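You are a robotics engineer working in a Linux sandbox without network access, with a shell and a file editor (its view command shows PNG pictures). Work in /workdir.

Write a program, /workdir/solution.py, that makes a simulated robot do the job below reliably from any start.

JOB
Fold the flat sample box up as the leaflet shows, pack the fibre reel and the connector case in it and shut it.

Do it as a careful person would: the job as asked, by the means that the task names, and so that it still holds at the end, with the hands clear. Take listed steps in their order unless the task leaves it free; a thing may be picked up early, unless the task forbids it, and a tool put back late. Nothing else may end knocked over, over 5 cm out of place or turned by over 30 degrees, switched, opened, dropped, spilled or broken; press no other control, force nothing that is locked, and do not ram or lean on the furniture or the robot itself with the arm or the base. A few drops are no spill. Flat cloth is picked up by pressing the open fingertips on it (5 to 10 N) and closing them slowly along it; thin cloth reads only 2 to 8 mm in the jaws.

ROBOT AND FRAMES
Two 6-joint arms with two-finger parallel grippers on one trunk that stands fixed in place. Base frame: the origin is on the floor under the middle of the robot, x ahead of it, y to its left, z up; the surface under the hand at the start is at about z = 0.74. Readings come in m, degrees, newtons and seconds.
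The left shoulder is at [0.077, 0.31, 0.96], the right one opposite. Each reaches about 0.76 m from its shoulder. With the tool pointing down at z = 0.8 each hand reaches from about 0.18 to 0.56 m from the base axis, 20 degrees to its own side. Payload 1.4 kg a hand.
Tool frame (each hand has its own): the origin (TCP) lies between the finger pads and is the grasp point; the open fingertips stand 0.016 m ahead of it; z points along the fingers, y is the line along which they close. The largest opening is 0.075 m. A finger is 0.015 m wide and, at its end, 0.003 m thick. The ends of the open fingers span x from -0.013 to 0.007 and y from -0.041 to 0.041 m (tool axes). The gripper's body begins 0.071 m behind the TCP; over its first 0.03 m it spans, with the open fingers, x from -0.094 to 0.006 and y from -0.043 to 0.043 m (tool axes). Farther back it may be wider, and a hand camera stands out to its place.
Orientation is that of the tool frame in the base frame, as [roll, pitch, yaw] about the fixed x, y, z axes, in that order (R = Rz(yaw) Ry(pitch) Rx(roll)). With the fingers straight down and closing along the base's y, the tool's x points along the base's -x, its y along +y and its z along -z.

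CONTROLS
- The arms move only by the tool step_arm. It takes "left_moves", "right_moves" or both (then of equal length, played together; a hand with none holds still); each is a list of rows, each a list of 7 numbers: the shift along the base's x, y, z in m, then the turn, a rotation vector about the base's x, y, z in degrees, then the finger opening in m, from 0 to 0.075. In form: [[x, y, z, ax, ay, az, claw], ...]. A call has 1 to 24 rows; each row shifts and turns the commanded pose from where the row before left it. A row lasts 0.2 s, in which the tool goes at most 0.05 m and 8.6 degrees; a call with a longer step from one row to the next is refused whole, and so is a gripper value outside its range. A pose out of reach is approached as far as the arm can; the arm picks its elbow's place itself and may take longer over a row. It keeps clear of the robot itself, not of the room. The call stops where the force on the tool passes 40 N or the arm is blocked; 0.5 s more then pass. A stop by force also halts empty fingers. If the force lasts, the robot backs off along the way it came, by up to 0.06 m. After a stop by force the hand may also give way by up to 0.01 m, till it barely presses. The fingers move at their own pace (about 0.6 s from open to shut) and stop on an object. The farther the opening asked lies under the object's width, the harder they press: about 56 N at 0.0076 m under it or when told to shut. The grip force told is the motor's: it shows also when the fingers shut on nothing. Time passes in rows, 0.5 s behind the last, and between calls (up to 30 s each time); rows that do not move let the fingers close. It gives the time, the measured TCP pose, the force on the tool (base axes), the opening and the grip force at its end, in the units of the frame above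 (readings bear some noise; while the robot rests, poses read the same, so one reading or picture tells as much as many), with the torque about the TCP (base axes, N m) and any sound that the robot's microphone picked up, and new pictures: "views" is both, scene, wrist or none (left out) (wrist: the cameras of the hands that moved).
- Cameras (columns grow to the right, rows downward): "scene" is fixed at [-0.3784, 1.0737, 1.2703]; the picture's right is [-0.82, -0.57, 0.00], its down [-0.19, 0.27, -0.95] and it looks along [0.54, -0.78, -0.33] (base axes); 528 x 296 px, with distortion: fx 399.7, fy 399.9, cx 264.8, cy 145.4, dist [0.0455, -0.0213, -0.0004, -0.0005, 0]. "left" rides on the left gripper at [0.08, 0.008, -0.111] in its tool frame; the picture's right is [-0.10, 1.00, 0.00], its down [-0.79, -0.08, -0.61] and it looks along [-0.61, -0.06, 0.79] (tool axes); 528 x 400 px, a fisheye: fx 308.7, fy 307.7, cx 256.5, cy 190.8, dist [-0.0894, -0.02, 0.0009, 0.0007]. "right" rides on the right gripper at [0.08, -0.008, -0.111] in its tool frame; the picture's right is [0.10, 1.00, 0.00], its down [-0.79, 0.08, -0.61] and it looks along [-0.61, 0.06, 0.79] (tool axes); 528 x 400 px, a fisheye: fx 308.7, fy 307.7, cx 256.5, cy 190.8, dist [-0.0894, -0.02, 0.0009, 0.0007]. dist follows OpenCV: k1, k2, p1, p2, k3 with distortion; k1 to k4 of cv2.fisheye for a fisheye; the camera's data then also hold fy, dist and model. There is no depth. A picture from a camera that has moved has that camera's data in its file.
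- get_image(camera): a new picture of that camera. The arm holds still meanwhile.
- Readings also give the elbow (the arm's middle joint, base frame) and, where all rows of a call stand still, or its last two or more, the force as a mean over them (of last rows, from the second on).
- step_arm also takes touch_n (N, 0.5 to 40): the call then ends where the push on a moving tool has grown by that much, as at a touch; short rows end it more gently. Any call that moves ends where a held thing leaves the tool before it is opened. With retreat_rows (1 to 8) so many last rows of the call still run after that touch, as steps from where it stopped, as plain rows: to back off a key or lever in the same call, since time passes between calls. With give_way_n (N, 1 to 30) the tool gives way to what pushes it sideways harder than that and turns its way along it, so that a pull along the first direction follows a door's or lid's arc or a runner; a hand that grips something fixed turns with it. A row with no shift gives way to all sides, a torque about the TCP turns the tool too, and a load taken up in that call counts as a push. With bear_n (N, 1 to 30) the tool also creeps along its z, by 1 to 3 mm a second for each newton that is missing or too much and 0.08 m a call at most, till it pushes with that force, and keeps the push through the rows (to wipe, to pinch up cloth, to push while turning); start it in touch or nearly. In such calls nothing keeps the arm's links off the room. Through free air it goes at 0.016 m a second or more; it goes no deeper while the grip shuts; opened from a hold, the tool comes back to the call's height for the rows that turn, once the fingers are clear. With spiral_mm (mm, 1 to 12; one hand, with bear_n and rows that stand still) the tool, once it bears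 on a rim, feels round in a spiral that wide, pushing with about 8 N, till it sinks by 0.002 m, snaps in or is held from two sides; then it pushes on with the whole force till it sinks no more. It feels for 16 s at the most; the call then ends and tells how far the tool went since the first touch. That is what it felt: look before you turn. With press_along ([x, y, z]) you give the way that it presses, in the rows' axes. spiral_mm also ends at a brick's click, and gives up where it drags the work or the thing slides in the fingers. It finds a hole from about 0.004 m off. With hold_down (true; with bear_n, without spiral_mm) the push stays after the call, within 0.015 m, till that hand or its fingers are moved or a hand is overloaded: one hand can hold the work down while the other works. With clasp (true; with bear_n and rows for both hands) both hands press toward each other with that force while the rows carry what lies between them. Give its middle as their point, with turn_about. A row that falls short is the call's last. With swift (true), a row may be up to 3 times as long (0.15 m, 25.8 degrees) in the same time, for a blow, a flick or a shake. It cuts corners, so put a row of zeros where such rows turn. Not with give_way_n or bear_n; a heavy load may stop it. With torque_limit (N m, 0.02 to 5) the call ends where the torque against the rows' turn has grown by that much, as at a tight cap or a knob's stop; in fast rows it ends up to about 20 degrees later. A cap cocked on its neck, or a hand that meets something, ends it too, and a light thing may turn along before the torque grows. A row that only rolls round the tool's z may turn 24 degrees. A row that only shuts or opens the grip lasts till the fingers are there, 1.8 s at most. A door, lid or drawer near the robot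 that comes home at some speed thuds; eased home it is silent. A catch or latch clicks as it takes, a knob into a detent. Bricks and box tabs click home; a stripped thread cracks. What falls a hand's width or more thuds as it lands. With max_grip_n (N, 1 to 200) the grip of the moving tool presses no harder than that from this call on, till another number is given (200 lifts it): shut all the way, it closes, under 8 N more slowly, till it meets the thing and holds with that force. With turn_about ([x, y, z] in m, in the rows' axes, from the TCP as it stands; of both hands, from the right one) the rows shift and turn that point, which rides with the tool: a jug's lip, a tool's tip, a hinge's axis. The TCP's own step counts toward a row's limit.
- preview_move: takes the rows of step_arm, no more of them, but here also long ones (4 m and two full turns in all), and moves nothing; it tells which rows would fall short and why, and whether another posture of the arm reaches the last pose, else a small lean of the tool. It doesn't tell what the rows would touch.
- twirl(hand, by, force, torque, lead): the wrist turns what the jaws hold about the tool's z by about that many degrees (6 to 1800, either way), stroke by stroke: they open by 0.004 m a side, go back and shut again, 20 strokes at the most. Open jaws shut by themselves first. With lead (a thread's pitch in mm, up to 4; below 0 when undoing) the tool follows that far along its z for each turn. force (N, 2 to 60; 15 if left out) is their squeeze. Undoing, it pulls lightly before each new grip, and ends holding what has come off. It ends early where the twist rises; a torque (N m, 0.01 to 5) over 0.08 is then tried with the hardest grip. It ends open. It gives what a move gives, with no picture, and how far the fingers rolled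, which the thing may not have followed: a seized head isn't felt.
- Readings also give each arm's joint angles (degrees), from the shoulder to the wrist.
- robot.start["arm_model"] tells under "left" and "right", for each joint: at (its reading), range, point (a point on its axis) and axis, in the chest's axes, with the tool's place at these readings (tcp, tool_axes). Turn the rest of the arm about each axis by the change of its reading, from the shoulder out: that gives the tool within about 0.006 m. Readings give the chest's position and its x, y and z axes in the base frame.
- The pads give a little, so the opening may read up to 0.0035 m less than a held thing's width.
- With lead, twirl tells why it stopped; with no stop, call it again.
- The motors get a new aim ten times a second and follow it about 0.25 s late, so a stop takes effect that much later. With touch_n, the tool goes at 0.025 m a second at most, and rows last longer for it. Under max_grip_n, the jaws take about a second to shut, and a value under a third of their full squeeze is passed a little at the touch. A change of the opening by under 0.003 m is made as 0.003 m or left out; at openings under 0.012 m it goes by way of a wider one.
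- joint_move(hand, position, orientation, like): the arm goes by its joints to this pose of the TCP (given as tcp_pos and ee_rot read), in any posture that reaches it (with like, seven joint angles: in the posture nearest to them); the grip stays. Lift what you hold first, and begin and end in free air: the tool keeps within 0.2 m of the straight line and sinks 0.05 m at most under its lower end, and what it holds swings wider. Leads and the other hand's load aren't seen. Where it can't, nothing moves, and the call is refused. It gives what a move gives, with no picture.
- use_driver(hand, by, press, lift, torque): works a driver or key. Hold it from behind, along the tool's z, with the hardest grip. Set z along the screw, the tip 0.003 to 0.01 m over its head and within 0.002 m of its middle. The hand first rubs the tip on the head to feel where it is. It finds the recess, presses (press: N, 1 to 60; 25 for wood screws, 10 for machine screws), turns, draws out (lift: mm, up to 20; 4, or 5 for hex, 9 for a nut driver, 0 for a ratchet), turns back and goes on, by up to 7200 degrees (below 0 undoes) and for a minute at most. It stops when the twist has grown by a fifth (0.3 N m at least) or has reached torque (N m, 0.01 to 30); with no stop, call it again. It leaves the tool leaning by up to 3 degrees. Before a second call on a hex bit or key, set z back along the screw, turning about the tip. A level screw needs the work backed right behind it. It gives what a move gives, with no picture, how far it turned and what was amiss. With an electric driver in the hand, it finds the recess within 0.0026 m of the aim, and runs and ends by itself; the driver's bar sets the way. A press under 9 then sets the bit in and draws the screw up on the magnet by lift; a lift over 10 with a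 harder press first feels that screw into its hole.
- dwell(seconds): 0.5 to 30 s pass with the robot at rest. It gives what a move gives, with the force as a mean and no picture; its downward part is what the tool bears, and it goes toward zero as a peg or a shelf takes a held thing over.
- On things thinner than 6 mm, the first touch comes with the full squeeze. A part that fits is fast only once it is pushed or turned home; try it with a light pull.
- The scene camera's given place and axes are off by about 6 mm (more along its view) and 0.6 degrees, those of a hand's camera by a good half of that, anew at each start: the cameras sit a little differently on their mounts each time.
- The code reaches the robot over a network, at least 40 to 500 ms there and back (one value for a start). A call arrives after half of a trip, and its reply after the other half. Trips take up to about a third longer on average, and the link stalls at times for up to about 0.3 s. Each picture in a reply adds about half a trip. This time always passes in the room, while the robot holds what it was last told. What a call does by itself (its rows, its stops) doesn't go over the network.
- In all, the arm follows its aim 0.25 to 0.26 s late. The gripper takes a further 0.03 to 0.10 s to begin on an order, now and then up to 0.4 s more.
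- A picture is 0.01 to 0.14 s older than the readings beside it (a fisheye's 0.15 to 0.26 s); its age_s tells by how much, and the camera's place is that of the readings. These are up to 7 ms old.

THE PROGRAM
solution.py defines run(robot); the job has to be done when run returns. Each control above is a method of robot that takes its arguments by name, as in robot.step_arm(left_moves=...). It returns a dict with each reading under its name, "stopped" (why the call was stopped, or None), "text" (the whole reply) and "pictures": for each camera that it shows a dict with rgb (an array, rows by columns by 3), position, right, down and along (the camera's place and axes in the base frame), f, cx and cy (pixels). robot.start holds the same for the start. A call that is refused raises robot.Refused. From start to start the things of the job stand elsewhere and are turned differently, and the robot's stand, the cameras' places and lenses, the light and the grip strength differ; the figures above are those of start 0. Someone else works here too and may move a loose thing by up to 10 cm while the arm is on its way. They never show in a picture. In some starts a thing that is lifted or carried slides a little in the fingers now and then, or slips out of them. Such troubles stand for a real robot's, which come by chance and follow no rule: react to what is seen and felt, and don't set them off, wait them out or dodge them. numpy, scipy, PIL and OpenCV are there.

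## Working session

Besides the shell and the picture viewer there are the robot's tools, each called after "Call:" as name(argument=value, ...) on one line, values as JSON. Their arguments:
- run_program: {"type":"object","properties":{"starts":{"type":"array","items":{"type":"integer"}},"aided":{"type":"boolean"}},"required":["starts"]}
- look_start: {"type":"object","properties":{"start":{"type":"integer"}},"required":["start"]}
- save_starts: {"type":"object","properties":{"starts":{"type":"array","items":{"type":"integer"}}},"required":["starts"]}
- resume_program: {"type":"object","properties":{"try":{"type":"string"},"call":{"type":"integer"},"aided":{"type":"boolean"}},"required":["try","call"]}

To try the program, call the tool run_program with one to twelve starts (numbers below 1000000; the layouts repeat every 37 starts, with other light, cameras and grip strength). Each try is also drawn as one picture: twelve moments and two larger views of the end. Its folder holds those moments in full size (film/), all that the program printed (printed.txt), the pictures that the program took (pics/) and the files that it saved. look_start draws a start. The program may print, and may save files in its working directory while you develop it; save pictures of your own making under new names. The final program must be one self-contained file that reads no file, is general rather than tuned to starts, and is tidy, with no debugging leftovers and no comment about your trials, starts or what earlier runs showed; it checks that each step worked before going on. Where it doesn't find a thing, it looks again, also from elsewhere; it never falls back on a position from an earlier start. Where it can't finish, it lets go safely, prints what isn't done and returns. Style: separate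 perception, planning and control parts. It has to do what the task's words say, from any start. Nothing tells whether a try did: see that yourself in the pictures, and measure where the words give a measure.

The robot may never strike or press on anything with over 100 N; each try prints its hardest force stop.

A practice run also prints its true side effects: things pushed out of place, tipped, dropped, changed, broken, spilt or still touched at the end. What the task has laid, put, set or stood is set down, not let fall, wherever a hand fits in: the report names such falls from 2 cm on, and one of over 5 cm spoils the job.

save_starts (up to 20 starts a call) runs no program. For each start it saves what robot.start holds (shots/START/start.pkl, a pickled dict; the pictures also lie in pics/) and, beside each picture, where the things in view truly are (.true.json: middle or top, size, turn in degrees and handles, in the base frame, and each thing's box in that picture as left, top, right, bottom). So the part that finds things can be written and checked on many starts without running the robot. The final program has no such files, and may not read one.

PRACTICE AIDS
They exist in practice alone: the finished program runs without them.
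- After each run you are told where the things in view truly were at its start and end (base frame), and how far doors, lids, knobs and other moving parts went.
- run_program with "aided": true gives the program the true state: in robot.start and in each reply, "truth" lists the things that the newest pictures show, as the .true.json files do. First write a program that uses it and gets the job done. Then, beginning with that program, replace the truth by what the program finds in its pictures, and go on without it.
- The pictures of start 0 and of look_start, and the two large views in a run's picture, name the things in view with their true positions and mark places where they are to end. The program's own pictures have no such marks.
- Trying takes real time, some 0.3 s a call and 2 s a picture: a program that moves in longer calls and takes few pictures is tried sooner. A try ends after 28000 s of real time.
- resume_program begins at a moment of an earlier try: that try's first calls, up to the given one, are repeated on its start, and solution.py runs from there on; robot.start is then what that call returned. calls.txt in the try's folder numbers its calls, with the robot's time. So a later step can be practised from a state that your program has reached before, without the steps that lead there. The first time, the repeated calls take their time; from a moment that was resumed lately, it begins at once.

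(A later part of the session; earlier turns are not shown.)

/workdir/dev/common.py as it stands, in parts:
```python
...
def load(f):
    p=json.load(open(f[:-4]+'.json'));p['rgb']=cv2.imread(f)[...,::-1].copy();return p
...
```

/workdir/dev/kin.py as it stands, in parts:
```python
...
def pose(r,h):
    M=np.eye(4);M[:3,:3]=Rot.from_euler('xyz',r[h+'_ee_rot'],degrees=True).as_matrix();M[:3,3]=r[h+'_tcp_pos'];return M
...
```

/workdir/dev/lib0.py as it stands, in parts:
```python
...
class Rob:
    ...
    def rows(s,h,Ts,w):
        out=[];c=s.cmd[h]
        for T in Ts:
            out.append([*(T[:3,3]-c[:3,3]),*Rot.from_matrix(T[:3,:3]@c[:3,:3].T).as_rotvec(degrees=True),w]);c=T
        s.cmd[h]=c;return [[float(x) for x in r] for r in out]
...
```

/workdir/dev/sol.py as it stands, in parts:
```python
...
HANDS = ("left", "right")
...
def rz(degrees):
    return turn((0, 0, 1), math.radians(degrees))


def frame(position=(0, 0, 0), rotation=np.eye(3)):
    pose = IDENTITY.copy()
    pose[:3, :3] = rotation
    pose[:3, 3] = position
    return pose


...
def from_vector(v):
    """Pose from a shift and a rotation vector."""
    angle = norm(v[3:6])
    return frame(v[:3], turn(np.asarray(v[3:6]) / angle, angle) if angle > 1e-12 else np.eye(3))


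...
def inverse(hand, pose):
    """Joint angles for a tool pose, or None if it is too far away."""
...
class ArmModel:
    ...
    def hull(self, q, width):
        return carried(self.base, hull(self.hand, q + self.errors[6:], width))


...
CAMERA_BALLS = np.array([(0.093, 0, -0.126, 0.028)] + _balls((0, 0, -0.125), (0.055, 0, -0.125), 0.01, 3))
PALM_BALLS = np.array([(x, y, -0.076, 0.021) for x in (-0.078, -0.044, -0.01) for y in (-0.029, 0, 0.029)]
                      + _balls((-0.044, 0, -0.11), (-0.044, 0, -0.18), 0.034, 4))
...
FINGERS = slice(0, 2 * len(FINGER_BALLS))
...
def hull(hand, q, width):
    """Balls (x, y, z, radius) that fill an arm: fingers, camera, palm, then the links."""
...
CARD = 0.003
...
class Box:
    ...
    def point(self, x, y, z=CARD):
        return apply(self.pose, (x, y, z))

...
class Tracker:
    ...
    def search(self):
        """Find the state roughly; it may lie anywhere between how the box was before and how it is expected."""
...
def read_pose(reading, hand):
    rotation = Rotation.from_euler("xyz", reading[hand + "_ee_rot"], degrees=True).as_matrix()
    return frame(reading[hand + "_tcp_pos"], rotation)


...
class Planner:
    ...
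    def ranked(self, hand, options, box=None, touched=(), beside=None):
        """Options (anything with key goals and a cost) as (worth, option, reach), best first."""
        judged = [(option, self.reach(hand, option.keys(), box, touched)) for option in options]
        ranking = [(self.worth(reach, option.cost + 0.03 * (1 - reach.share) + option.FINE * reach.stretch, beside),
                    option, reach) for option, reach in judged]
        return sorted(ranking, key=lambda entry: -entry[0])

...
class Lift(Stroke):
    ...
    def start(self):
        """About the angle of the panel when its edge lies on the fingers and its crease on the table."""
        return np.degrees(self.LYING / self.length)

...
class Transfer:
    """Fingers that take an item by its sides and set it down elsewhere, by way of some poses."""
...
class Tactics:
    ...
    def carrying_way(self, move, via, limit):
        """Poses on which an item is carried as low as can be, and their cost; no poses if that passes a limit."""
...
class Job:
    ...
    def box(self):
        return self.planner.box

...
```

```bash
cd /workdir; sed -n '/== 4/,$p' runs/086_start3/full.txt | cut -c1-600; echo; grep -n -B3 -A3 '!!' runs/086_start19/full.txt | cut -c1-420
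```

```text
== 4 raising a side

position 7 Carry:l->[0.47 0.14],158 | 
[148] obs bk=-1 lid=20 flap=1 sL=89 feL=-35 beL=-35 sR=1 beR=1 [0.445 0.141] 158.8 tilt 0 
plan ('side', 1) 18 Pinch:l(-90,35,0)@[0.39 0.21] None Hold:r@[ 0.44 -0.03]z[0.1 0.2] | 
[153] obs bk=-2 lid=16 flap=1 sL=89 feL=-35 beL=-35 sR=1 beR=1 [0.445 0.141] 158.8 tilt 14 =1+89 | =1+89 | 25=55+89 | 25=102+89 | 
[167] obs bk=-1 lid=20 flap=1 sL=89 feL=-35 beL=-35 sR=51 beR=1 [0.449 0.141] 156.9 tilt 0 
position 18 None | 
plan ('side', 1) 16 Sweep:r(-90,33,18)@[0.37 0.14] Hold:l@[0.48 0.18]z[-0.1 -0.2] None |   !! 174 None ['left row 10 (row 10: the arm would meet the other arm; short by 0.005 m and 1.0 degrees)']
65,67,-0,10=67+89 | 84,85,-2,10=84+89 | 102,106,-3,9=105+89 | 123,122,-2,9=122+89 | 139,135,-3,9=135+89 | 152,139,-4,10=138+89 | 156,142,-4,14=141+89 | 158,145,-3,17=143+89 | 158,149,-3,21=146+89 | 158,150,-3,21=148+89 |   !! 190 None ['right row 1 (row 1: the arm would meet the other arm; short by 0.008 m and 1.0 degrees)']
  !! 191 None ['right row 1 (row 1: the arm would meet the other arm; short by 0.028 m and 5.0 degrees)']
Traceback (most recent call last):
  File "/workdir/dev/sol.py", line 2043, in go
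    self.press(hold)
    ~~~~~~~~~~^^^^^^
  File "/workdir/dev/sol.py", line 2082, in press
    self.go(hold.hand, hold.goal(0.04 if hold.sprung.any() else 0.06, sprung=1))
    ~~~~~~~^^^^^^^^^^^^^^^^^^^^^^^^^^^^^^^^^^^^^^^^^^^^^^^^^^^^^^^^^^^^^^^^^^^^^
  File "/workdir/dev/sol.py", line 2045, in go
    raise Trouble(f"the {hand} hand has no free way")
sol.Trouble: the left hand has no free way

76-[245] obs lid=20 flap=1 sL=89 feL=-31 beL=-31 sR=81 feR=92 beR=-33 [0.437 0.088] 0.0 tilt 0 
77-position 14 Carry:l->[0.44 0.09],0 | 
78-[257] obs lid=20 flap=1 sL=89 feL=-31 beL=-31 sR=81 feR=92 beR=-32 [0.435 0.086] -0.5 tilt 0 
79:plan ('front ear', -1) 15 Tuck:l(-25,0,-3)@[0.35 0.02] Hold:r@[ 0.48 -0.06]z[-0.1  0.4] None | 0,5,2,10=0 | 50,51,-1,7=48 | 96,94,-1,6=95 | 139,139,-1,7=139 | 161,164,-1,7=160 |   !! 270 None ['left row 4 (row 4: the arm would meet the other arm; short by 0.01 m and 0.0 degrees)']
80:  !! 271 None ['left row 1 (row 1: the arm would meet the other arm; short by 0.018 m and 4.0 degrees)']
81-
82-[278] obs lid=20 flap=1 sL=80 feL=83 beL=-31 sR=81 feR=92 beR=-32 [0.434 0.086] -0.5 tilt 0 
83-CK 6 call 278
--
137-plan ('wing', -1) 11 Pinch:r(-90,35,-17)@[0.36 0.04] None None | =0 | =0 | 24=49 | 24=78 | 
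138-[514] obs fr=89 rim=80 in=98 bk=-1 lid=20 flap=1 sL=90 feL=90 beL=99 wL=39 sR=91 feR=90 beR=100 wR=100 [ 0.427 -0.185] -2.8 tilt 0 
139-position 17 None | 
140:plan ('wing', -1) 15 Sweep:l(90,33,0)@[0.36 0.05] Hold:r@[ 0.44 -0.02]z[-0.1  0.4] None | 53,53,1,10=49 | 70,75,0,10=71 | 92,92,0,9=88 | 109,113,0,9=110 | 130,119,-11,7=118 | 136,135,-11,11=134 | 152,162,-11,11=163 | 172,172,-12,8=172 |   !! 534 None ['left row 4 (row 4: the arm would meet the other arm; short by 0.013 m and 0.0 degrees)']
141-
142-[542] obs fr=89 rim=80 in=98 bk=-2 lid=16 flap=1 sL=90 feL=90 beL=99 wL=99 sR=91 feR=90 beR=100 wR=100 [ 0.426 -0.187] -1.7 tilt 14 
143-CK 11 call 542
--
175-== 15 shutting the lid
176-
177-position 9 None | 
178:plan back 7 Shut:l(-90,45,0)@[0.38 0.03] Hold:r@[ 0.43 -0.11]z[-0.2  0.6] None | 91,93,3,10=46+46+72 | 115,114,-4,7=60+58+72 | 136,139,1,10=78+62+72 | 143,146,-0,7=83+66+72 | 156,4,[ 1.8 -2.9]=90+68+70 | 157,5,[ 0.4 -2.7]=91+67+86 | 160,5,[-5.4  0.7]=91+72+117 | 163,5,[1.7 0.2]=91+75+104 | 168,4,[ 5.3 -0.3]=91+83+95 |   !! 664 stopped in row 7 (left hand): the force on the tool passed its limit at 40 N (the readi
179-174,6,[-4.3  1.5]=91+92+89 | 
180-[672] obs fr=89 rim=81 in=98 bk=88 lid=94 flap=86 sL=91 feL=90 beL=97 wL=99 sR=91 feR=90 beR=96 wR=99 [ 0.402 -0.042] 19.3 tilt 0 
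181-CK 15 call 672
```

```bash
cd /workdir; cat src/15_hull.py; sed -n 1,114p src/10_arm.py
```

```text
def _balls(a, b, radius, count):
    return [(*point, radius) for point in np.linspace(a, b, count)]


FINGER_BALLS = np.array(
    _balls((-0.002, 0.001, 0.012), (0.003, 0.001, 0.012), 0.004, 2)
    + _balls((-0.011, 0.002, 0.001), (0.002, 0.002, 0.001), 0.005, 2)
    + _balls((-0.022, 0.003, -0.014), (0, 0.003, -0.014), 0.007, 3)
    + _balls((-0.036, 0.008, -0.033), (-0.003, 0.008, -0.033), 0.010, 3)
    + _balls((-0.05, 0.013, -0.052), (-0.005, 0.013, -0.052), 0.012, 3))
CAMERA_BALLS = np.array([(0.093, 0, -0.126, 0.028)] + _balls((0, 0, -0.125), (0.055, 0, -0.125), 0.01, 3))
PALM_BALLS = np.array([(x, y, -0.076, 0.021) for x in (-0.078, -0.044, -0.01) for y in (-0.029, 0, 0.029)]
                      + _balls((-0.044, 0, -0.11), (-0.044, 0, -0.18), 0.034, 4))
LINK_BALLS = {
    1: np.array(_balls(JOINT_POINTS[1] + (0, 0, 0.08), JOINT_POINTS[2], 0.044, 5)),
    2: np.array(_balls(JOINT_POINTS[2] + (-0.05, 0, 0.02), JOINT_POINTS[3], 0.038, 7)
                + _balls(JOINT_POINTS[3] - (0, 0.015, 0), JOINT_POINTS[3] + (0, 0.015, 0), 0.038, 2)),
    3: np.array(_balls(JOINT_POINTS[4] + (0.012, 0, 0), JOINT_POINTS[4] - (0.055, 0, 0), 0.036, 3)
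                + [(*(JOINT_POINTS[4] - (0.025, 0, 0.035)), 0.032)]),
}
FINGERS = slice(0, 2 * len(FINGER_BALLS))
BULK = slice(FINGERS.stop, None)
GUARDED = slice(FINGERS.stop + len(CAMERA_BALLS), None)
BODY_BLOCKS = np.array([[(-0.09, -0.435, 0.79), (0.162, 0.435, 0.865)],
                        [(-0.08, -0.08, 0), (0.08, 0.08, 0.79)],
                        [(-0.09, -0.04, 0.86), (0, 0.04, 2)]])


def carried(pose, balls):
    return np.concatenate([apply(pose, balls[:, :3]), balls[:, 3:]], axis=1)


def hull(hand, q, width):
    """Balls (x, y, z, radius) that fill an arm: fingers, camera, palm, then the links."""
    motions = link_motions(q)
    finger = FINGER_BALLS + (0, width / 2, 0, 0)
    tool = np.concatenate([finger, finger * (1, -1, 1, 1), CAMERA_BALLS, PALM_BALLS])
    balls = np.concatenate([carried(motions[-1] @ TOOL_AT_ZERO, tool)]
                           + [carried(motions[link], own) for link, own in LINK_BALLS.items()])
    return balls if hand == "left" else balls * (1, -1, 1, 1)


def gap_between(a, b):
    return (cdist(a[:, :3], b[:, :3]) - a[:, 3:] - b[:, 3]).min()


def gap_to_block(balls, low, high):
    beyond = np.maximum(low - balls[:, :3], balls[:, :3] - high)
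    return (np.sqrt((np.maximum(beyond, 0) ** 2).sum(-1)) + np.minimum(beyond.max(-1), 0) - balls[:, 3]).min()


# ---------------------------------------------------------------------------
# Model of the arm (given for the left one; the right one is its mirror image)
# ---------------------------------------------------------------------------

JOINT_AXES = np.array([[0, 0, -1], [0, 1, 0], [0, 1, 0], [0, 1, 0], [-1, 0, 0], [0, 1, 0]], float)
JOINT_POINTS = np.array([[0.06, 0.3, 0.92], [0.08, 0.3, 0.96], [0.08, 0.3, 1.224],
                         [0.02, 0.3, 1.469], [0.02, 0.3, 1.543], [0.02, 0.3, 1.543]])
TWISTS = np.array([(hinge(point, axis, np.pi / 2) - hinge(point, axis, -np.pi / 2)) / 2 for point, axis in zip(JOINT_POINTS, JOINT_AXES)])
JOINT_RANGES = np.radians([[-148, 173], [-88, 118], [2, 175], [-88, 88], [2, 178], [-118, 118]])
TOOL_AT_ZERO = frame((0.064, 0.1337, 1.543), rx(90))
MIRROR = np.diag([1.0, -1.0, 1.0, 1.0])
JOINT_STIFFNESS = np.array([80.0, 80, 80, 10, 10, 10])
GEAR_PLAY = np.radians([0.25, 0.1, 0.04, 0.12, 0.2, 0.25])
TIP = 0.016
OPEN = 0.075


def sided(hand, pose):
    return pose if hand == "left" else MIRROR @ pose @ MIRROR


def link_motions(q):
    """Motion of each link from its place at zero angles."""
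    motions = IDENTITY + np.sin(q)[:, None, None] * TWISTS + (1 - np.cos(q))[:, None, None] * TWISTS @ TWISTS
    for i in range(1, 6):
        motions[i] = motions[i - 1] @ motions[i]
    return motions


def forward(hand, q):
    return sided(hand, link_motions(q)[-1] @ TOOL_AT_ZERO)


def jacobian(hand, q):
    """Shift of the TCP and turn of the tool for each joint, as a 6x6 matrix."""
    motions = link_motions(q)
    tcp = (motions[-1] @ TOOL_AT_ZERO)[:3, 3]
    axes = np.einsum("nij,nj->in", motions[:, :3, :3], JOINT_AXES)
    levers = (tcp - motions[:, :3, 3]).T - np.einsum("nij,nj->in", motions[:, :3, :3], JOINT_POINTS)
    return np.vstack([cross(axes, levers), axes]) * np.array((1,) * 6 if hand == "left" else (1, -1, 1, -1, 1, -1))[:, None]


def inverse(hand, pose):
    """Joint angles for a tool pose, or None if it is too far away."""
    pose = sided(hand, pose)
    x, _, z, tcp = pose[:3].T
    wrist = tcp - 0.044 * x - 0.1663 * z - (0.06, 0.3, 0.96)
    azimuth = math.atan2(wrist[1], wrist[0])
    out = np.array([math.cos(azimuth), math.sin(azimuth), 0])
    pitch = math.atan2(z @ out, z[2]) % (2 * np.pi)
    reach, height = wrist @ out - 0.02 - 0.074 * math.sin(pitch), wrist[2] - 0.074 * math.cos(pitch)
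    upper, fore = 0.264, math.hypot(0.06, 0.245)
    cosine = (reach ** 2 + height ** 2 - upper ** 2 - fore ** 2) / (2 * upper * fore)
    if abs(cosine) > 1:
        return None
    bend = math.acos(cosine)
    shoulder = math.atan2(reach, height) - math.atan2(fore * math.sin(bend), upper + fore * cosine)
    elbow = bend + math.atan2(0.06, 0.245)
    swing = math.acos(max(-1, min(1, z[0] * out[1] - z[1] * out[0])))
    q = np.array([-azimuth, shoulder, elbow, pitch - shoulder - elbow, swing, 0.0])
    q[5] = -heading(forward("left", q).T[:3, :3] @ pose[:3, :3])
    return q


def friction_band(q):
    """How far each motor's aim leads its joint in a slow move; the shoulder's grows with its load."""
    lever = np.array([0.264, 0.139, 0.08]) @ np.sin(np.cumsum(q[1:4]) - (0, 0.24, 0))
    return np.radians([0.4, 0.53 + 3.4 * lever, 0.84, 0.74, 0.77, 0.78])


def strain_for(hand, q, wrench):
    """How far the motors' aims must lead for a wrench, and the share of it that they may give:
    a command that lies too far from the arm makes the robot take it as blocked."""
    motion = jacobian(hand, q)
    strain = motion.T @ wrench / JOINT_STIFFNESS
    share = 1 / max(1, norm(motion[:3] @ strain) / 0.104, np.degrees(abs(strain[:3]).max()) / 4.4)
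    return share * strain, share


def stiffness(hand, q, direction):
    """Force for each metre that the TCP is held back along a direction."""
    motion = jacobian(hand, q)[:3]
    return direction @ inv(motion / JOINT_STIFFNESS @ motion.T + 0.0003 * np.eye(3)) @ direction


def joint_room(q):
    """Least distance of any joint from its end, in degrees; negative if out of reach."""
    if q is None:
        return -90.0
    stretch = (q[2] - np.radians(22)) / 2.4
    return np.degrees(min((q - JOINT_RANGES[:, 0]).min(), (JOINT_RANGES[:, 1] - q).min(), stretch))


class ArmModel:
    """Where the tool truly is for given motor angles: a shifted base and joint zeros."""

    SPREAD = np.r_[0.012, 0.008, 0.006, 0.005, 0.008, 0.002, np.radians([0.4, 0.5, 0.5, 2.5, 2, 2.5])]

    def __init__(self, hand, errors=np.zeros(12)):
        self.hand, self.errors = hand, errors
        foot = sided(hand, frame(JOINT_POINTS[0]))
        self.base = foot @ from_vector(errors[:6]) @ inv(foot)

    def tool(self, q):
        return self.base @ forward(self.hand, q + self.errors[6:])

    def joints(self, pose):
        q = inverse(self.hand, inv(self.base) @ pose)
        return None if q is None else q - self.errors[6:]

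    def hull(self, q, width):
        return carried(self.base, hull(self.hand, q + self.errors[6:], width))
```

```bash
cd /workdir; cat > dev/guard.py <<'EOF'
"""gaps of commanded hulls at arm-arm guard events (and the least gaps without one)"""
import sys,re,glob,pickle;sys.path.insert(0,'/workdir/dev')
import numpy as np
from sol import *
np.set_printoptions(suppress=True,linewidth=200,precision=3)
nF,nC,nP=FINGERS.stop,len(CAMERA_BALLS),len(PALM_BALLS)
PART=['fin']*nF+['cam']+['stalk']*(nC-1)+['palm']*9+['motor']*4+['upper']*5+['fore']*9+['wrist']*4
def gaps(T,W):
    Q={h:inverse(h,T[h]) for h in HANDS}
    if any(q is None for q in Q.values()): return None
    a,b=(hull(h,Q[h],W[h]) for h in HANDS);D=cdist(a[:,:3],b[:,:3])-a[:,3:]-b[:,3];G={}
    for i,j in zip(*np.nonzero(D<.06)):
        k='-'.join(sorted((PART[i],PART[j])));G[k]=min(G.get(k,1),D[i,j])
    return G
least={}
for run in sys.argv[1:]:
    log=pickle.load(open(f'/workdir/runs/{run}/log.pkl','rb'));T=None
    st=pickle.load(open(f'/workdir/shots/{int(run.split("start")[1])%37}/start.pkl','rb'))
    T={h:read_pose(st,h) for h in HANDS};W={h:.075 for h in HANDS};prev=st
    for n,name,kw,r,_ in log:
        if name!='step_arm': continue
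        m=re.search(r'(left|right)[^\n]*row (\d+): the arm would meet the other arm; short by ([\d.]+)',r['text']);rows={h:kw.get(h+'_moves') for h in HANDS}
        N=max(len(v) for v in rows.values() if v)
        for i in range(N):
            for h,v in rows.items():
                if v: x=v[i];T[h]=frame(T[h][:3,3]+x[:3],from_vector(np.r_[0,0,0,np.radians(x[3:6])])[:3,:3]@T[h][:3,:3]);W[h]=x[6]
            if m and int(m[2])-2<=i<=int(m[2])-1:
                G=gaps(T,W);print(run,n,m[1],i+1,'/',N,m[3],{k:round(1000*v) for k,v in sorted(G.items(),key=lambda e:e[1])[:5]})
            elif not m and i%2==0:
                for k,v in (gaps(T,W) or {}).items(): least.setdefault(k,[]).append((round(1000*v),n))
        if r['stopped'] or 'out of reach' in r['text']:
            for h,v in rows.items():
                if v: T[h]=read_pose(r,h)
for k,v in least.items(): print(k,sorted({n:g for g,n in sorted(v,reverse=True)}.values())[:8])
EOF
python3 dev/guard.py 086_start3 086_start19 086_start1 086_start9
```

```text
086_start3 174 left 9 / 15 0.005 {'upper-wrist': 14, 'fore-upper': 24, 'motor-upper': 38}
086_start3 174 left 10 / 15 0.005 {'upper-wrist': 11, 'fore-upper': 23, 'motor-upper': 37}
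086_start3 190 right 1 / 7 0.008 {'upper-wrist': 20, 'fore-upper': 40, 'motor-upper': 53}
086_start3 191 right 1 / 9 0.028 {'upper-wrist': 30, 'fore-upper': 49}
086_start19 270 left 3 / 8 0.01 {'fore-wrist': 13, 'cam-palm': 40, 'upper-wrist': 52, 'fore-fore': 57}
086_start19 270 left 4 / 8 0.01 {'fore-wrist': 10, 'cam-palm': 48, 'upper-wrist': 50, 'fore-fore': 58}
086_start19 271 left 1 / 18 0.018 {'fore-wrist': 22, 'cam-palm': 44}
086_start19 534 left 3 / 21 0.013 {}
086_start19 534 left 4 / 21 0.013 {'fore-wrist': 54}
fore-palm [20, 31, 34, 36, 36, 37, 38, 38]
fore-wrist [24, 26, 28, 35, 36, 38, 38, 40]
cam-fin [4, 7, 8, 10, 10, 10, 11, 12]
cam-palm [-8, -8, -7, -7, -7, -5, -4, -4]
palm-stalk [15, 17, 19, 19, 21, 21, 22, 22]
palm-palm [20, 21, 26, 28, 29, 29, 29, 30]
wrist-wrist [40, 44, 44, 46, 48, 52, 55, 55]
motor-wrist [18, 20, 41, 42, 44, 47, 53, 55]
cam-wrist [-7, 13, 16, 16, 21, 24, 26, 26]
palm-wrist [-11, -11, 10, 16, 17, 28, 29, 31]
motor-palm [34, 34, 34, 34, 35, 37, 41, 44]
fin-palm [26, 27, 28, 28, 28, 28, 28, 33]
fin-wrist [13, 13, 22, 25, 35, 37, 40, 41]
cam-fore [5, 17, 31, 32, 33, 33, 33, 33]
fore-upper [30, 34, 41, 45, 46, 47, 48, 48]
upper-wrist [28, 30, 34, 34, 37, 43, 44, 45]
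motor-upper [49, 54]
fin-stalk [24, 33, 35, 37, 39, 40, 42, 43]
cam-motor [18, 20, 20, 20, 21, 24, 26, 27]
motor-stalk [57, 59, 59, 59, 59]
stalk-wrist [30, 44, 47, 48, 49, 51, 53, 53]
fore-fore [57, 57, 57, 58]
cam-stalk [48, 52, 53, 53, 55, 56, 57, 57]
cam-cam [17, 26, 44, 45, 52, 54, 54, 55]
fin-fore [43, 57, 58, 60]
fin-motor [49, 49, 51, 51, 51, 55, 56, 57]
fore-stalk [40, 52, 58, 60]
fin-fin [53, 54, 54, 55, 55, 55, 57, 57]
fore-motor [53]
```

```bash
cd /workdir; cat > /tmp/c.py <<'EOF'
import sys,pickle,numpy as np
np.set_printoptions(suppress=True,linewidth=200,precision=3)
log=pickle.load(open(f'/workdir/runs/{sys.argv[1]}/log.pkl','rb'))
for n,name,kw,r,_ in log:
    if int(sys.argv[2])<=n<=int(sys.argv[3]):
        print(n,name[:4],*[f"{k[0]}{len(v)}" if 'moves' in k else f'{k}={v}' for k,v in kw.items()],*[f"{h[0]}{np.array(r[h+'_tcp_pos'])} F{np.round(r[h+'_force']).astype(int)} w{1000*r[h+'_width']:.0f}" for h in('left','right') if h+'_moves' in kw],r.get('heard') or '',(r.get('stopped') or '')[:60])
EOF
cp /tmp/c.py dev/calls.py; python3 dev/calls.py 086_start3 166 195; sed -n 1,200p src/62_ways.py
```

```text
166 get_ camera=left  
167 get_ camera=scene  
168 step l18 l[0.464 0.181 0.814] F[-8  0  0] w0  
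169 step l15 l[0.465 0.179 0.755] F[-1  1 19] w0  
170 step l12 l[0.465 0.18  0.822] F[-1  0 -4] w0  
171 step l17 l[0.297 0.381 0.932] F[6 0 2] w0  
172 step r22 r[0.315 0.161 0.822] F[ -4 -13   1] w0  
173 step l23 l[0.463 0.18  0.813] F[-2  1  3] w0  
174 step l15 l[0.464 0.179 0.757] F[-1  2  7] w0  
175 step r9 r[0.319 0.155 0.774] F[-1  1  3] w0  
176 step r2 r[0.316 0.155 0.77 ] F[2 3 1] w0  
177 step r2 r[0.316 0.155 0.771] F[-2 -8  1] w0  
178 step r6 r[0.33  0.151 0.774] F[ 3 12 -2] w0  
179 step r5 l5 l[0.463 0.181 0.755] F[-4  2 27] w0 r[0.341 0.146 0.781] F[ 1 11 -4] w0  
180 step r4 l4 l[0.462 0.181 0.755] F[-1  1 27] w0 r[0.349 0.143 0.783] F[-2 10 -5] w0  
181 step r4 l4 l[0.462 0.181 0.755] F[-2  1 26] w0 r[0.359 0.138 0.783] F[ 0 15 -3] w0  
182 step r4 l4 l[0.463 0.181 0.755] F[-3  2 27] w0 r[0.367 0.134 0.78 ] F[-3  8  1] w0  
183 step r4 l4 l[0.461 0.181 0.754] F[ 0  0 26] w0 r[0.371 0.132 0.774] F[-7 -2  6] w0  
184 step r4 l4 l[0.462 0.181 0.755] F[-2  1 27] w0 r[0.372 0.131 0.773] F[-7  4 10] w0  
185 step r4 l4 l[0.461 0.181 0.754] F[ 0  2 26] w0 r[0.373 0.13  0.771] F[-7  2 10] w0  
186 step r4 l4 l[0.461 0.181 0.754] F[ 2  2 25] w0 r[0.374 0.129 0.77 ] F[-9  3 13] w0  
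187 step r3 l3 l[0.462 0.181 0.755] F[-1  1 26] w0 r[0.375 0.129 0.769] F[-10   4  15] w0  
188 step r3 l3 l[0.461 0.181 0.754] F[ 3  1 26] w0 r[0.376 0.129 0.768] F[-8  5 16] w0  
189 step r13 l13 l[0.464 0.18  0.755] F[ 0  4 26] w0 r[0.34  0.146 0.783] F[ -4 -12   1] w0  
190 step r7 r[0.34  0.145 0.785] F[ 1 -3 -3] w0  
191 step r9 r[0.34  0.145 0.786] F[ 0 -2 -3] w0  
192 step l12 l[0.455 0.184 0.8  ] F[ 0  0 -3] w0  
193 step l20 l[0.289 0.378 0.909] F[ 1 -2  2] w0  
194 step r13 r[0.354 0.102 0.921] F[ 8 11  2] w0  
CREASE_MOMENT = 1.25    # N m for each metre of crease

# kind of panel: reach from crease to edge, length of crease, places along it, places of the holding hand
FOLDS = {
    "side": (0.043, 0.146, (-0.04, 0, 0.03), (0.06, 0.085), (-0.045, 0, 0.045)),
    "wing": (0.035, 0.132, (-0.012, 0.015, 0.04), (0.055, 0.08), (-0.025, 0.005, 0.04)),
    "flap": (0.035, 0.157, (-0.045, 0, 0.045), (0.055, 0.07), (-0.045, 0, 0.045)),
    "front": (0.0915, 0.174, (-0.015, 0.015), (0.06, 0.085), (-0.045, 0, 0.045)),
    "lid": (0.178, 0.164, (-0.035, 0, 0.035), (0.018,), (-0.035, 0, 0.035)),
    "back": (0.221, 0.173, (-0.04, 0, 0.04), (0.03, 0.06), (-0.045, 0, 0.045)),
}


def kind(name):
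    return name[0] if isinstance(name, tuple) else name


class Hold:
    """Shut fingers that press a spot of the card onto the table. Until then the spot stands off by `sprung`."""

    FINE = 0.0001

    def __init__(self, hand, spot, rotation, press, cost=0.0):
        self.hand, self.spot, self.rotation, self.press, self.cost = hand, spot, rotation, press, cost
        self.corner = lowest_corner(rotation)
        self.sprung = np.zeros(3)

    def goal(self, height=0.0, force=(0, 0, 0), sprung=0.0):
        point = self.spot + height * UP + sprung * self.sprung
        return Goal(placed(point, self.rotation, self.corner), 0.0, force, self.corner)

    def pressing(self, against=(0, 0, 0)):
        """Press, and meet the level part of a force that the other hand puts on the card."""
        along = self.rotation[:, 2] * 0.3 * self.press * max(0, 1 - norm(against) / 3)
        return self.goal(0, (along - against) * (1, 1, 0) - self.press * UP)

    def keys(self):
        return [self.pressing()]

    @classmethod
    def options(cls, hand, spots, press):
        s = 1 if hand == "left" else -1
        for spot, direction, angle, camera in product(spots, (75, 105, 135), (12, 27, 40), (-90, 90, 180)):
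            yield cls(hand, spot, tilted(s * direction, angle, s * (direction + camera)), press, 0.0001 * angle)


class Drag(Hold):
    """Fingers that press on a thing and slide it over the table, along a path of points."""

    def __init__(self, hand, path, rotation, cost=0.0):
        super().__init__(hand, path[0], rotation, 8.0, cost)
        self.path = np.asarray(path)

    def sliding(self, share):
        marks = np.linspace(0, 1, len(self.path))
        point, before, after = np.array([np.interp([share, share - 0.05, share + 0.05], marks, axis) for axis in self.path.T]).T
        force = self.press * (0.55 * (after - before) / (norm(after - before) + 0.0003) - UP)
        return Goal(placed(point, self.rotation, self.corner), 0.0, force, self.corner)

    def keys(self):
        return [self.sliding(share) for share in (0, 0.5, 1)]

    @classmethod
    def options(cls, hand, paths):
        s = 1 if hand == "left" else -1
        for (rank, path), angle, camera in product(enumerate(paths), (3, 15, 28), (90, 135, 180, 225)):
            x, y, _ = np.mean(path, axis=0)
            yield cls(hand, path, tilted(np.degrees(np.arctan2(0.3 * s - y, 0.06 - x)), angle, s * camera), 0.0002 * angle + 0.0005 * rank)


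class Slide:
    """One hand that drags the flat box to another pose, or two that also turn it."""

    def __init__(self, poses, *drags):
        self.poses, self.drags = poses, drags


class Carry:
    """Fingers that take a standing wall by its faces and lead the box to another pose."""

    FINE = 0.0002

    def __init__(self, hand, box, grasp, opening, poses, cost=0.0):
        self.hand, self.box, self.grasp, self.opening, self.poses, self.cost = hand, box, grasp, opening, poses, cost

    def goal(self, pose, height=0.0, width=0.0):
        return Goal(frame(height * UP) @ pose @ self.grasp, width)

    def keys(self):
        poses = self.poses[:1] + self.poses[::max(1, len(self.poses) // 3)][1:] + self.poses[-1:]
        return [Goal(pose @ self.grasp, 0.03 if i else self.opening, box=self.box.at(pose)) for i, pose in enumerate(poses)]

    @classmethod
    def options(cls, hand, box, wall, poses):
        opening = min(OPEN, 0.024 + 2 * WALL * abs(np.cos(np.radians(box.angle(wall)))))
        for along, camera, lean in product((0, -0.04, 0.04), (90, -90), (0, -18, 18)):
            grasp = box.crease(wall, along) @ placed((0.003 * (wall == "front"), 0, 0.02), ry(2) @ stance(camera, lean))
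            yield cls(hand, box, inv(box.pose) @ grasp, opening, poses, 0.0002 * abs(lean) + 0.02 * abs(along))


class Stroke:
    """The way of the fingertips round a crease, in the crease's frame; angles are the panel's."""

    FINE, STEER = 0.0005, 0
    MIDDLE = np.array([0.001, 0, TIP])

    def __init__(self, hand, crease, length, moment, camera, tilt, lean, cost=0.0):
        self.hand, self.crease, self.length, self.moment, self.cost = hand, crease, length, moment, cost
        self.camera, self.tilt, self.lean = camera, tilt, lean

    def rotation(self, angle):
        return ry(-self.tilt) @ stance(self.camera, self.lean)

    def ahead(self, direction, angle=0):
        """How far the shut fingertips reach from their middle in a direction."""
        along = self.rotation(angle)[::2].T @ direction
        return abs(along[:2]) @ (0.006, 0.003)

    def goal(self, tip, force=(0, 0), angle=0):
        pose = self.crease @ placed((tip[0], 0, tip[1]), self.rotation(angle), self.MIDDLE)
        return Goal(pose, 0.0, self.crease[:3, :3] @ (force[0], 0, force[1]))

    def tip_of(self, tool):
        return apply(inv(self.crease) @ tool, self.MIDDLE)[::2]

    @staticmethod
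    def axes(angle):
        """Directions out along the panel and round the crease."""
        cosine, sine = np.cos(np.radians(angle)), np.sin(np.radians(angle))
        return np.array([-cosine, sine]), np.array([sine, cosine])

    def behind(self, angle, radius):
        """Where the fingertips are when they push on the panel's outer face."""
        out, onward = self.axes(angle)
        return radius * out - (CARD / 2 + self.ahead(onward, angle)) * onward

    def progress(self, tool, near):
        """The angle, near a guess, that the stroke has come to, and how far the tool is off its way there."""
        angles = near + np.arange(-40, 25, 0.5)
        misses = [norm(self.tip_of(self.pushing(angle).pose) - self.tip_of(tool)) for angle in angles]
        return angles[np.argmin(misses)], min(misses)

    def force(self, angle, inward, share=1.0):
        out, onward = self.axes(angle)
        return share * self.moment / self.length * onward - inward * out


class Prise(Stroke):
    """Upright fingertips bear on the cut edge of a long flat panel and lift it by friction."""

    TOP, GRIP = 26, 6.5

    def offset(self):
        return np.array([-self.ahead((1, 0)), self.ahead((0, -1))])

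    def tip(self, angle):
        out, onward = self.axes(angle)
        return self.length * out - CARD / 2 * onward + self.offset()

    def keys(self):
        return [self.goal(self.tip(0) - (0.012, 0)), self.goal(self.tip(14), self.force(14, self.GRIP, 1.2)),
                self.goal(self.tip(self.TOP), self.force(self.TOP, self.GRIP, 0.82))]

    @classmethod
    def options(cls, hand, crease, length, moment):
        for camera in (90, -90):
            yield cls(hand, crease, length, moment, camera, -1, 0)


class Lift(Stroke):
    """Slanting fingers stand on the table under a panel's edge and lift the edge that lies on them."""

    INSIDE, LYING, TOP = 0.014, 0.012, 60

    def low(self, inside=INSIDE):
        """The tips on the table, so far inside the edge of the flat panel."""
        return np.array([inside - self.length - self.ahead((1, 0)), self.ahead((0, -1)) - CARD / 2])

    def anchored(self):
        goal = self.goal(self.low() - (0, 0.001))
        return Goal(goal.pose, 0.0, 3 * goal.pose[:3, 2])

    def start(self):
        """About the angle of the panel when its edge lies on the fingers and its crease on the table."""
        return np.degrees(self.LYING / self.length)

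    def tip(self, angle):
        return self.low() + self.length * (self.axes(angle)[0] - self.axes(self.start())[0])

    def pushing(self, angle, share=1.0):
        inward = np.interp(angle + self.tilt, (45, 90), (1.1, 0.5)) * self.moment / self.length
        return self.goal(self.tip(angle), self.force(angle, max(inward * min(share, 1.5), 0.3), share))

    def keys(self):
        return [self.goal(self.low(-0.022) + (0, 0.03)), self.anchored(),
                self.pushing(self.start() + 5), self.pushing(self.TOP)]

    @classmethod
    def options(cls, hand, crease, length, moment):
        for camera, tilt, lean in product((90, -90), (45, 35), (0, 15, -15)):
```

```bash
cd /workdir; sed -n '/== 13/,$p' runs/086_start9/full.txt | cut -c1-300 | head -20; sed -n '/^class Transfer/,$p' src/62_ways.py; cat > /tmp/t.py <<'EOF'
import sys;sys.path.insert(0,'/workdir/dev')
import pickle,time
from sol import *
import sol
np.set_printoptions(suppress=True,precision=3)
job=pickle.load(open('runs/086_start9/ck_13.pkl','rb'))[4];pl=job.planner
print({k:v.pose[:2,3] for k,v in pl.items.items()},pl.box.pose[:2,3])
for name in ('case','reel'):
  item=pl.items[name];turns = (90, 270) if name == "case" else range(0, 360, 30)
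  for side in (1,-1):
    T=[(pl.box.pose @ frame((0.034 * side, 0.003, CARD), rz(a)), 0) for a in turns]
    hand='right';c=time.process_time()
    grasps = [Transfer(hand, item, grasp, item.pose, cost) for grasp, cost in Transfer.grasps(item)]
    g = [entry[1] for entry in pl.ranked(hand, grasps, None, [item.name])[:8] if entry[0] > -0.03]
    for G in (g,grasps):
        R=pl.ranked(hand,[Transfer(hand, item, each.grasp, target, each.cost) for each in G for target, cost in T],None,[name])
        print(name,side,len(R),[round(1000*r[0]) for r in R[:5]],[job.tactics.carrying_way(R[0][1],v,1)[0].__round__(3) for v in [None]+[pl.box.point(*(0.17 * rz(a)[:2, 0]), 0) for a in range(0, 360, 45)]],round(time.process_time()-c,2))
EOF
python3 /tmp/t.py
```

```text
== 13 raising the back wall

position 2 Carry:l->[0.4  0.08],158 | 
[526] obs fr=89 rim=79 in=100 lid=18 flap=79 sL=89 feL=90 beL=93 wL=96 sR=92 feR=90 beR=93 wR=98 [0.402 0.078] 157.5 tilt 0 
plan back 7 Raise:r(90,45,0)@[ 0.41 -0.01] Hold:l@[0.38 0.1 ]z[-0.1 -0.4] None | [3.  2.7]=12+60 | [-0.1285  0.0648]=7+62 | 24,47,-1,10=44+46 | 62,73,8,7=62+47 | 88,92,9,4=80+53 | 
[542] obs fr=89 rim=79 in=100 bk=35 lid=30 flap=79 sL=89 feL=90 beL=93 wL=96 sR=92 feR=90 beR=93 wR=98 [0.403 0.078] 158.3 tilt 0 
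CK 13 call 542

== 14 packing

transfer case right [373.2  86.8] 180 | 
moved 1 | 
grasp 48 | 
[562] obs fr=89 rim=79 in=100 bk=35 lid=30 flap=79 sL=89 feL=90 beL=93 wL=96 sR=92 feR=90 beR=93 wR=98 [0.403 0.078] 158.2 tilt 0 Traceback (most recent call last):
  File "/workdir/dev/sol.py", line 2744, in pack
    self.transfer(self.planner.items[name], places)
    ~~~~~~~~~~~~~^^^^^^^^^^^^^^^^^^^^^^^^^^^^^^^^^^
  File "/workdir/dev/sol.py", line 2679, in transfer
    self.draw_near(item)
    ~~~~~~~~~~~~~~^^^^^^
class Transfer:
    """Fingers that take an item by its sides and set it down elsewhere, by way of some poses."""

    FINE = 0.0002

    def __init__(self, hand, item, grasp, target, cost=0.0):
        self.hand, self.item, self.grasp, self.target, self.cost = hand, item, grasp, target, cost
        self.loose, self.way = item.size[1] + 0.012, []

    def goal(self, pose, width, height=0.0):
        return Goal(frame(height * UP) @ pose @ self.grasp, width)

    def keys(self):
        return [self.goal(self.item.pose, OPEN), self.goal(self.target, self.loose),
                self.goal(self.target, self.loose, 0.04)]

    @staticmethod
    def grasps(item):
        for camera, lean in product(range(0, 360, 30 if item.name == "reel" else 180), (0, 15, -15, 30, -28, 45, -40)):
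            yield placed((0, 0, 0.012), stance(camera, lean), (0, 0, 0.008)), 0.0001 * abs(lean)
{'reel': array([ 0.33 , -0.435]), 'case': array([ 0.435, -0.435])} [0.406 0.077]
case 1 8 [-28, -38, -95, -456, -471] [np.float64(0.912), np.float64(0.943), np.float64(0.413), np.float64(1.083), np.float64(0.028), np.float64(1.075), np.float64(1.077), np.float64(1.098), np.float64(1.082)] 0.7
case 1 28 [-28, -38, -95, -428, -428] [np.float64(0.912), np.float64(0.943), np.float64(0.413), np.float64(1.083), np.float64(0.028), np.float64(1.075), np.float64(1.077), np.float64(1.098), np.float64(1.082)] 1.4
case -1 8 [-30, -38, -95, -411, -752] [np.float64(0.56), np.float64(0.948), np.float64(0.419), np.float64(0.911), np.float64(0.024), np.float64(1.075), np.float64(1.077), np.float64(1.098), np.float64(1.082)] 0.75
case -1 28 [-30, -38, -95, -403, -411] [np.float64(0.56), np.float64(0.948), np.float64(0.419), np.float64(0.911), np.float64(0.024), np.float64(1.075), np.float64(1.077), np.float64(1.098), np.float64(1.082)] 1.51
reel 1 96 [15, 15, 15, 15, 15] [np.float64(1.073), np.float64(1.075), np.float64(1.075), np.float64(1.075), np.float64(1.075), np.float64(1.075), np.float64(1.075), np.float64(1.075), np.float64(1.075)] 0.26
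reel 1 1008 [15, 15, 15, 15, 15] [np.float64(1.073), np.float64(1.075), np.float64(1.075), np.float64(1.075), np.float64(1.075), np.float64(1.075), np.float64(1.075), np.float64(1.075), np.float64(1.075)] 0.84
reel -1 96 [3, 3, 3, 3, 3] [np.float64(1.073), np.float64(1.083), np.float64(1.087), np.float64(1.075), np.float64(1.075), np.float64(1.075), np.float64(1.075), np.float64(1.075), np.float64(1.075)] 0.29
reel -1 1008 [11, 11, 11, 10, 10] [np.float64(0.553), np.float64(1.157), np.float64(0.075), np.float64(0.377), np.float64(0.022), np.float64(1.084), np.float64(1.092), np.float64(1.093), np.float64(1.096)] 1.46
```

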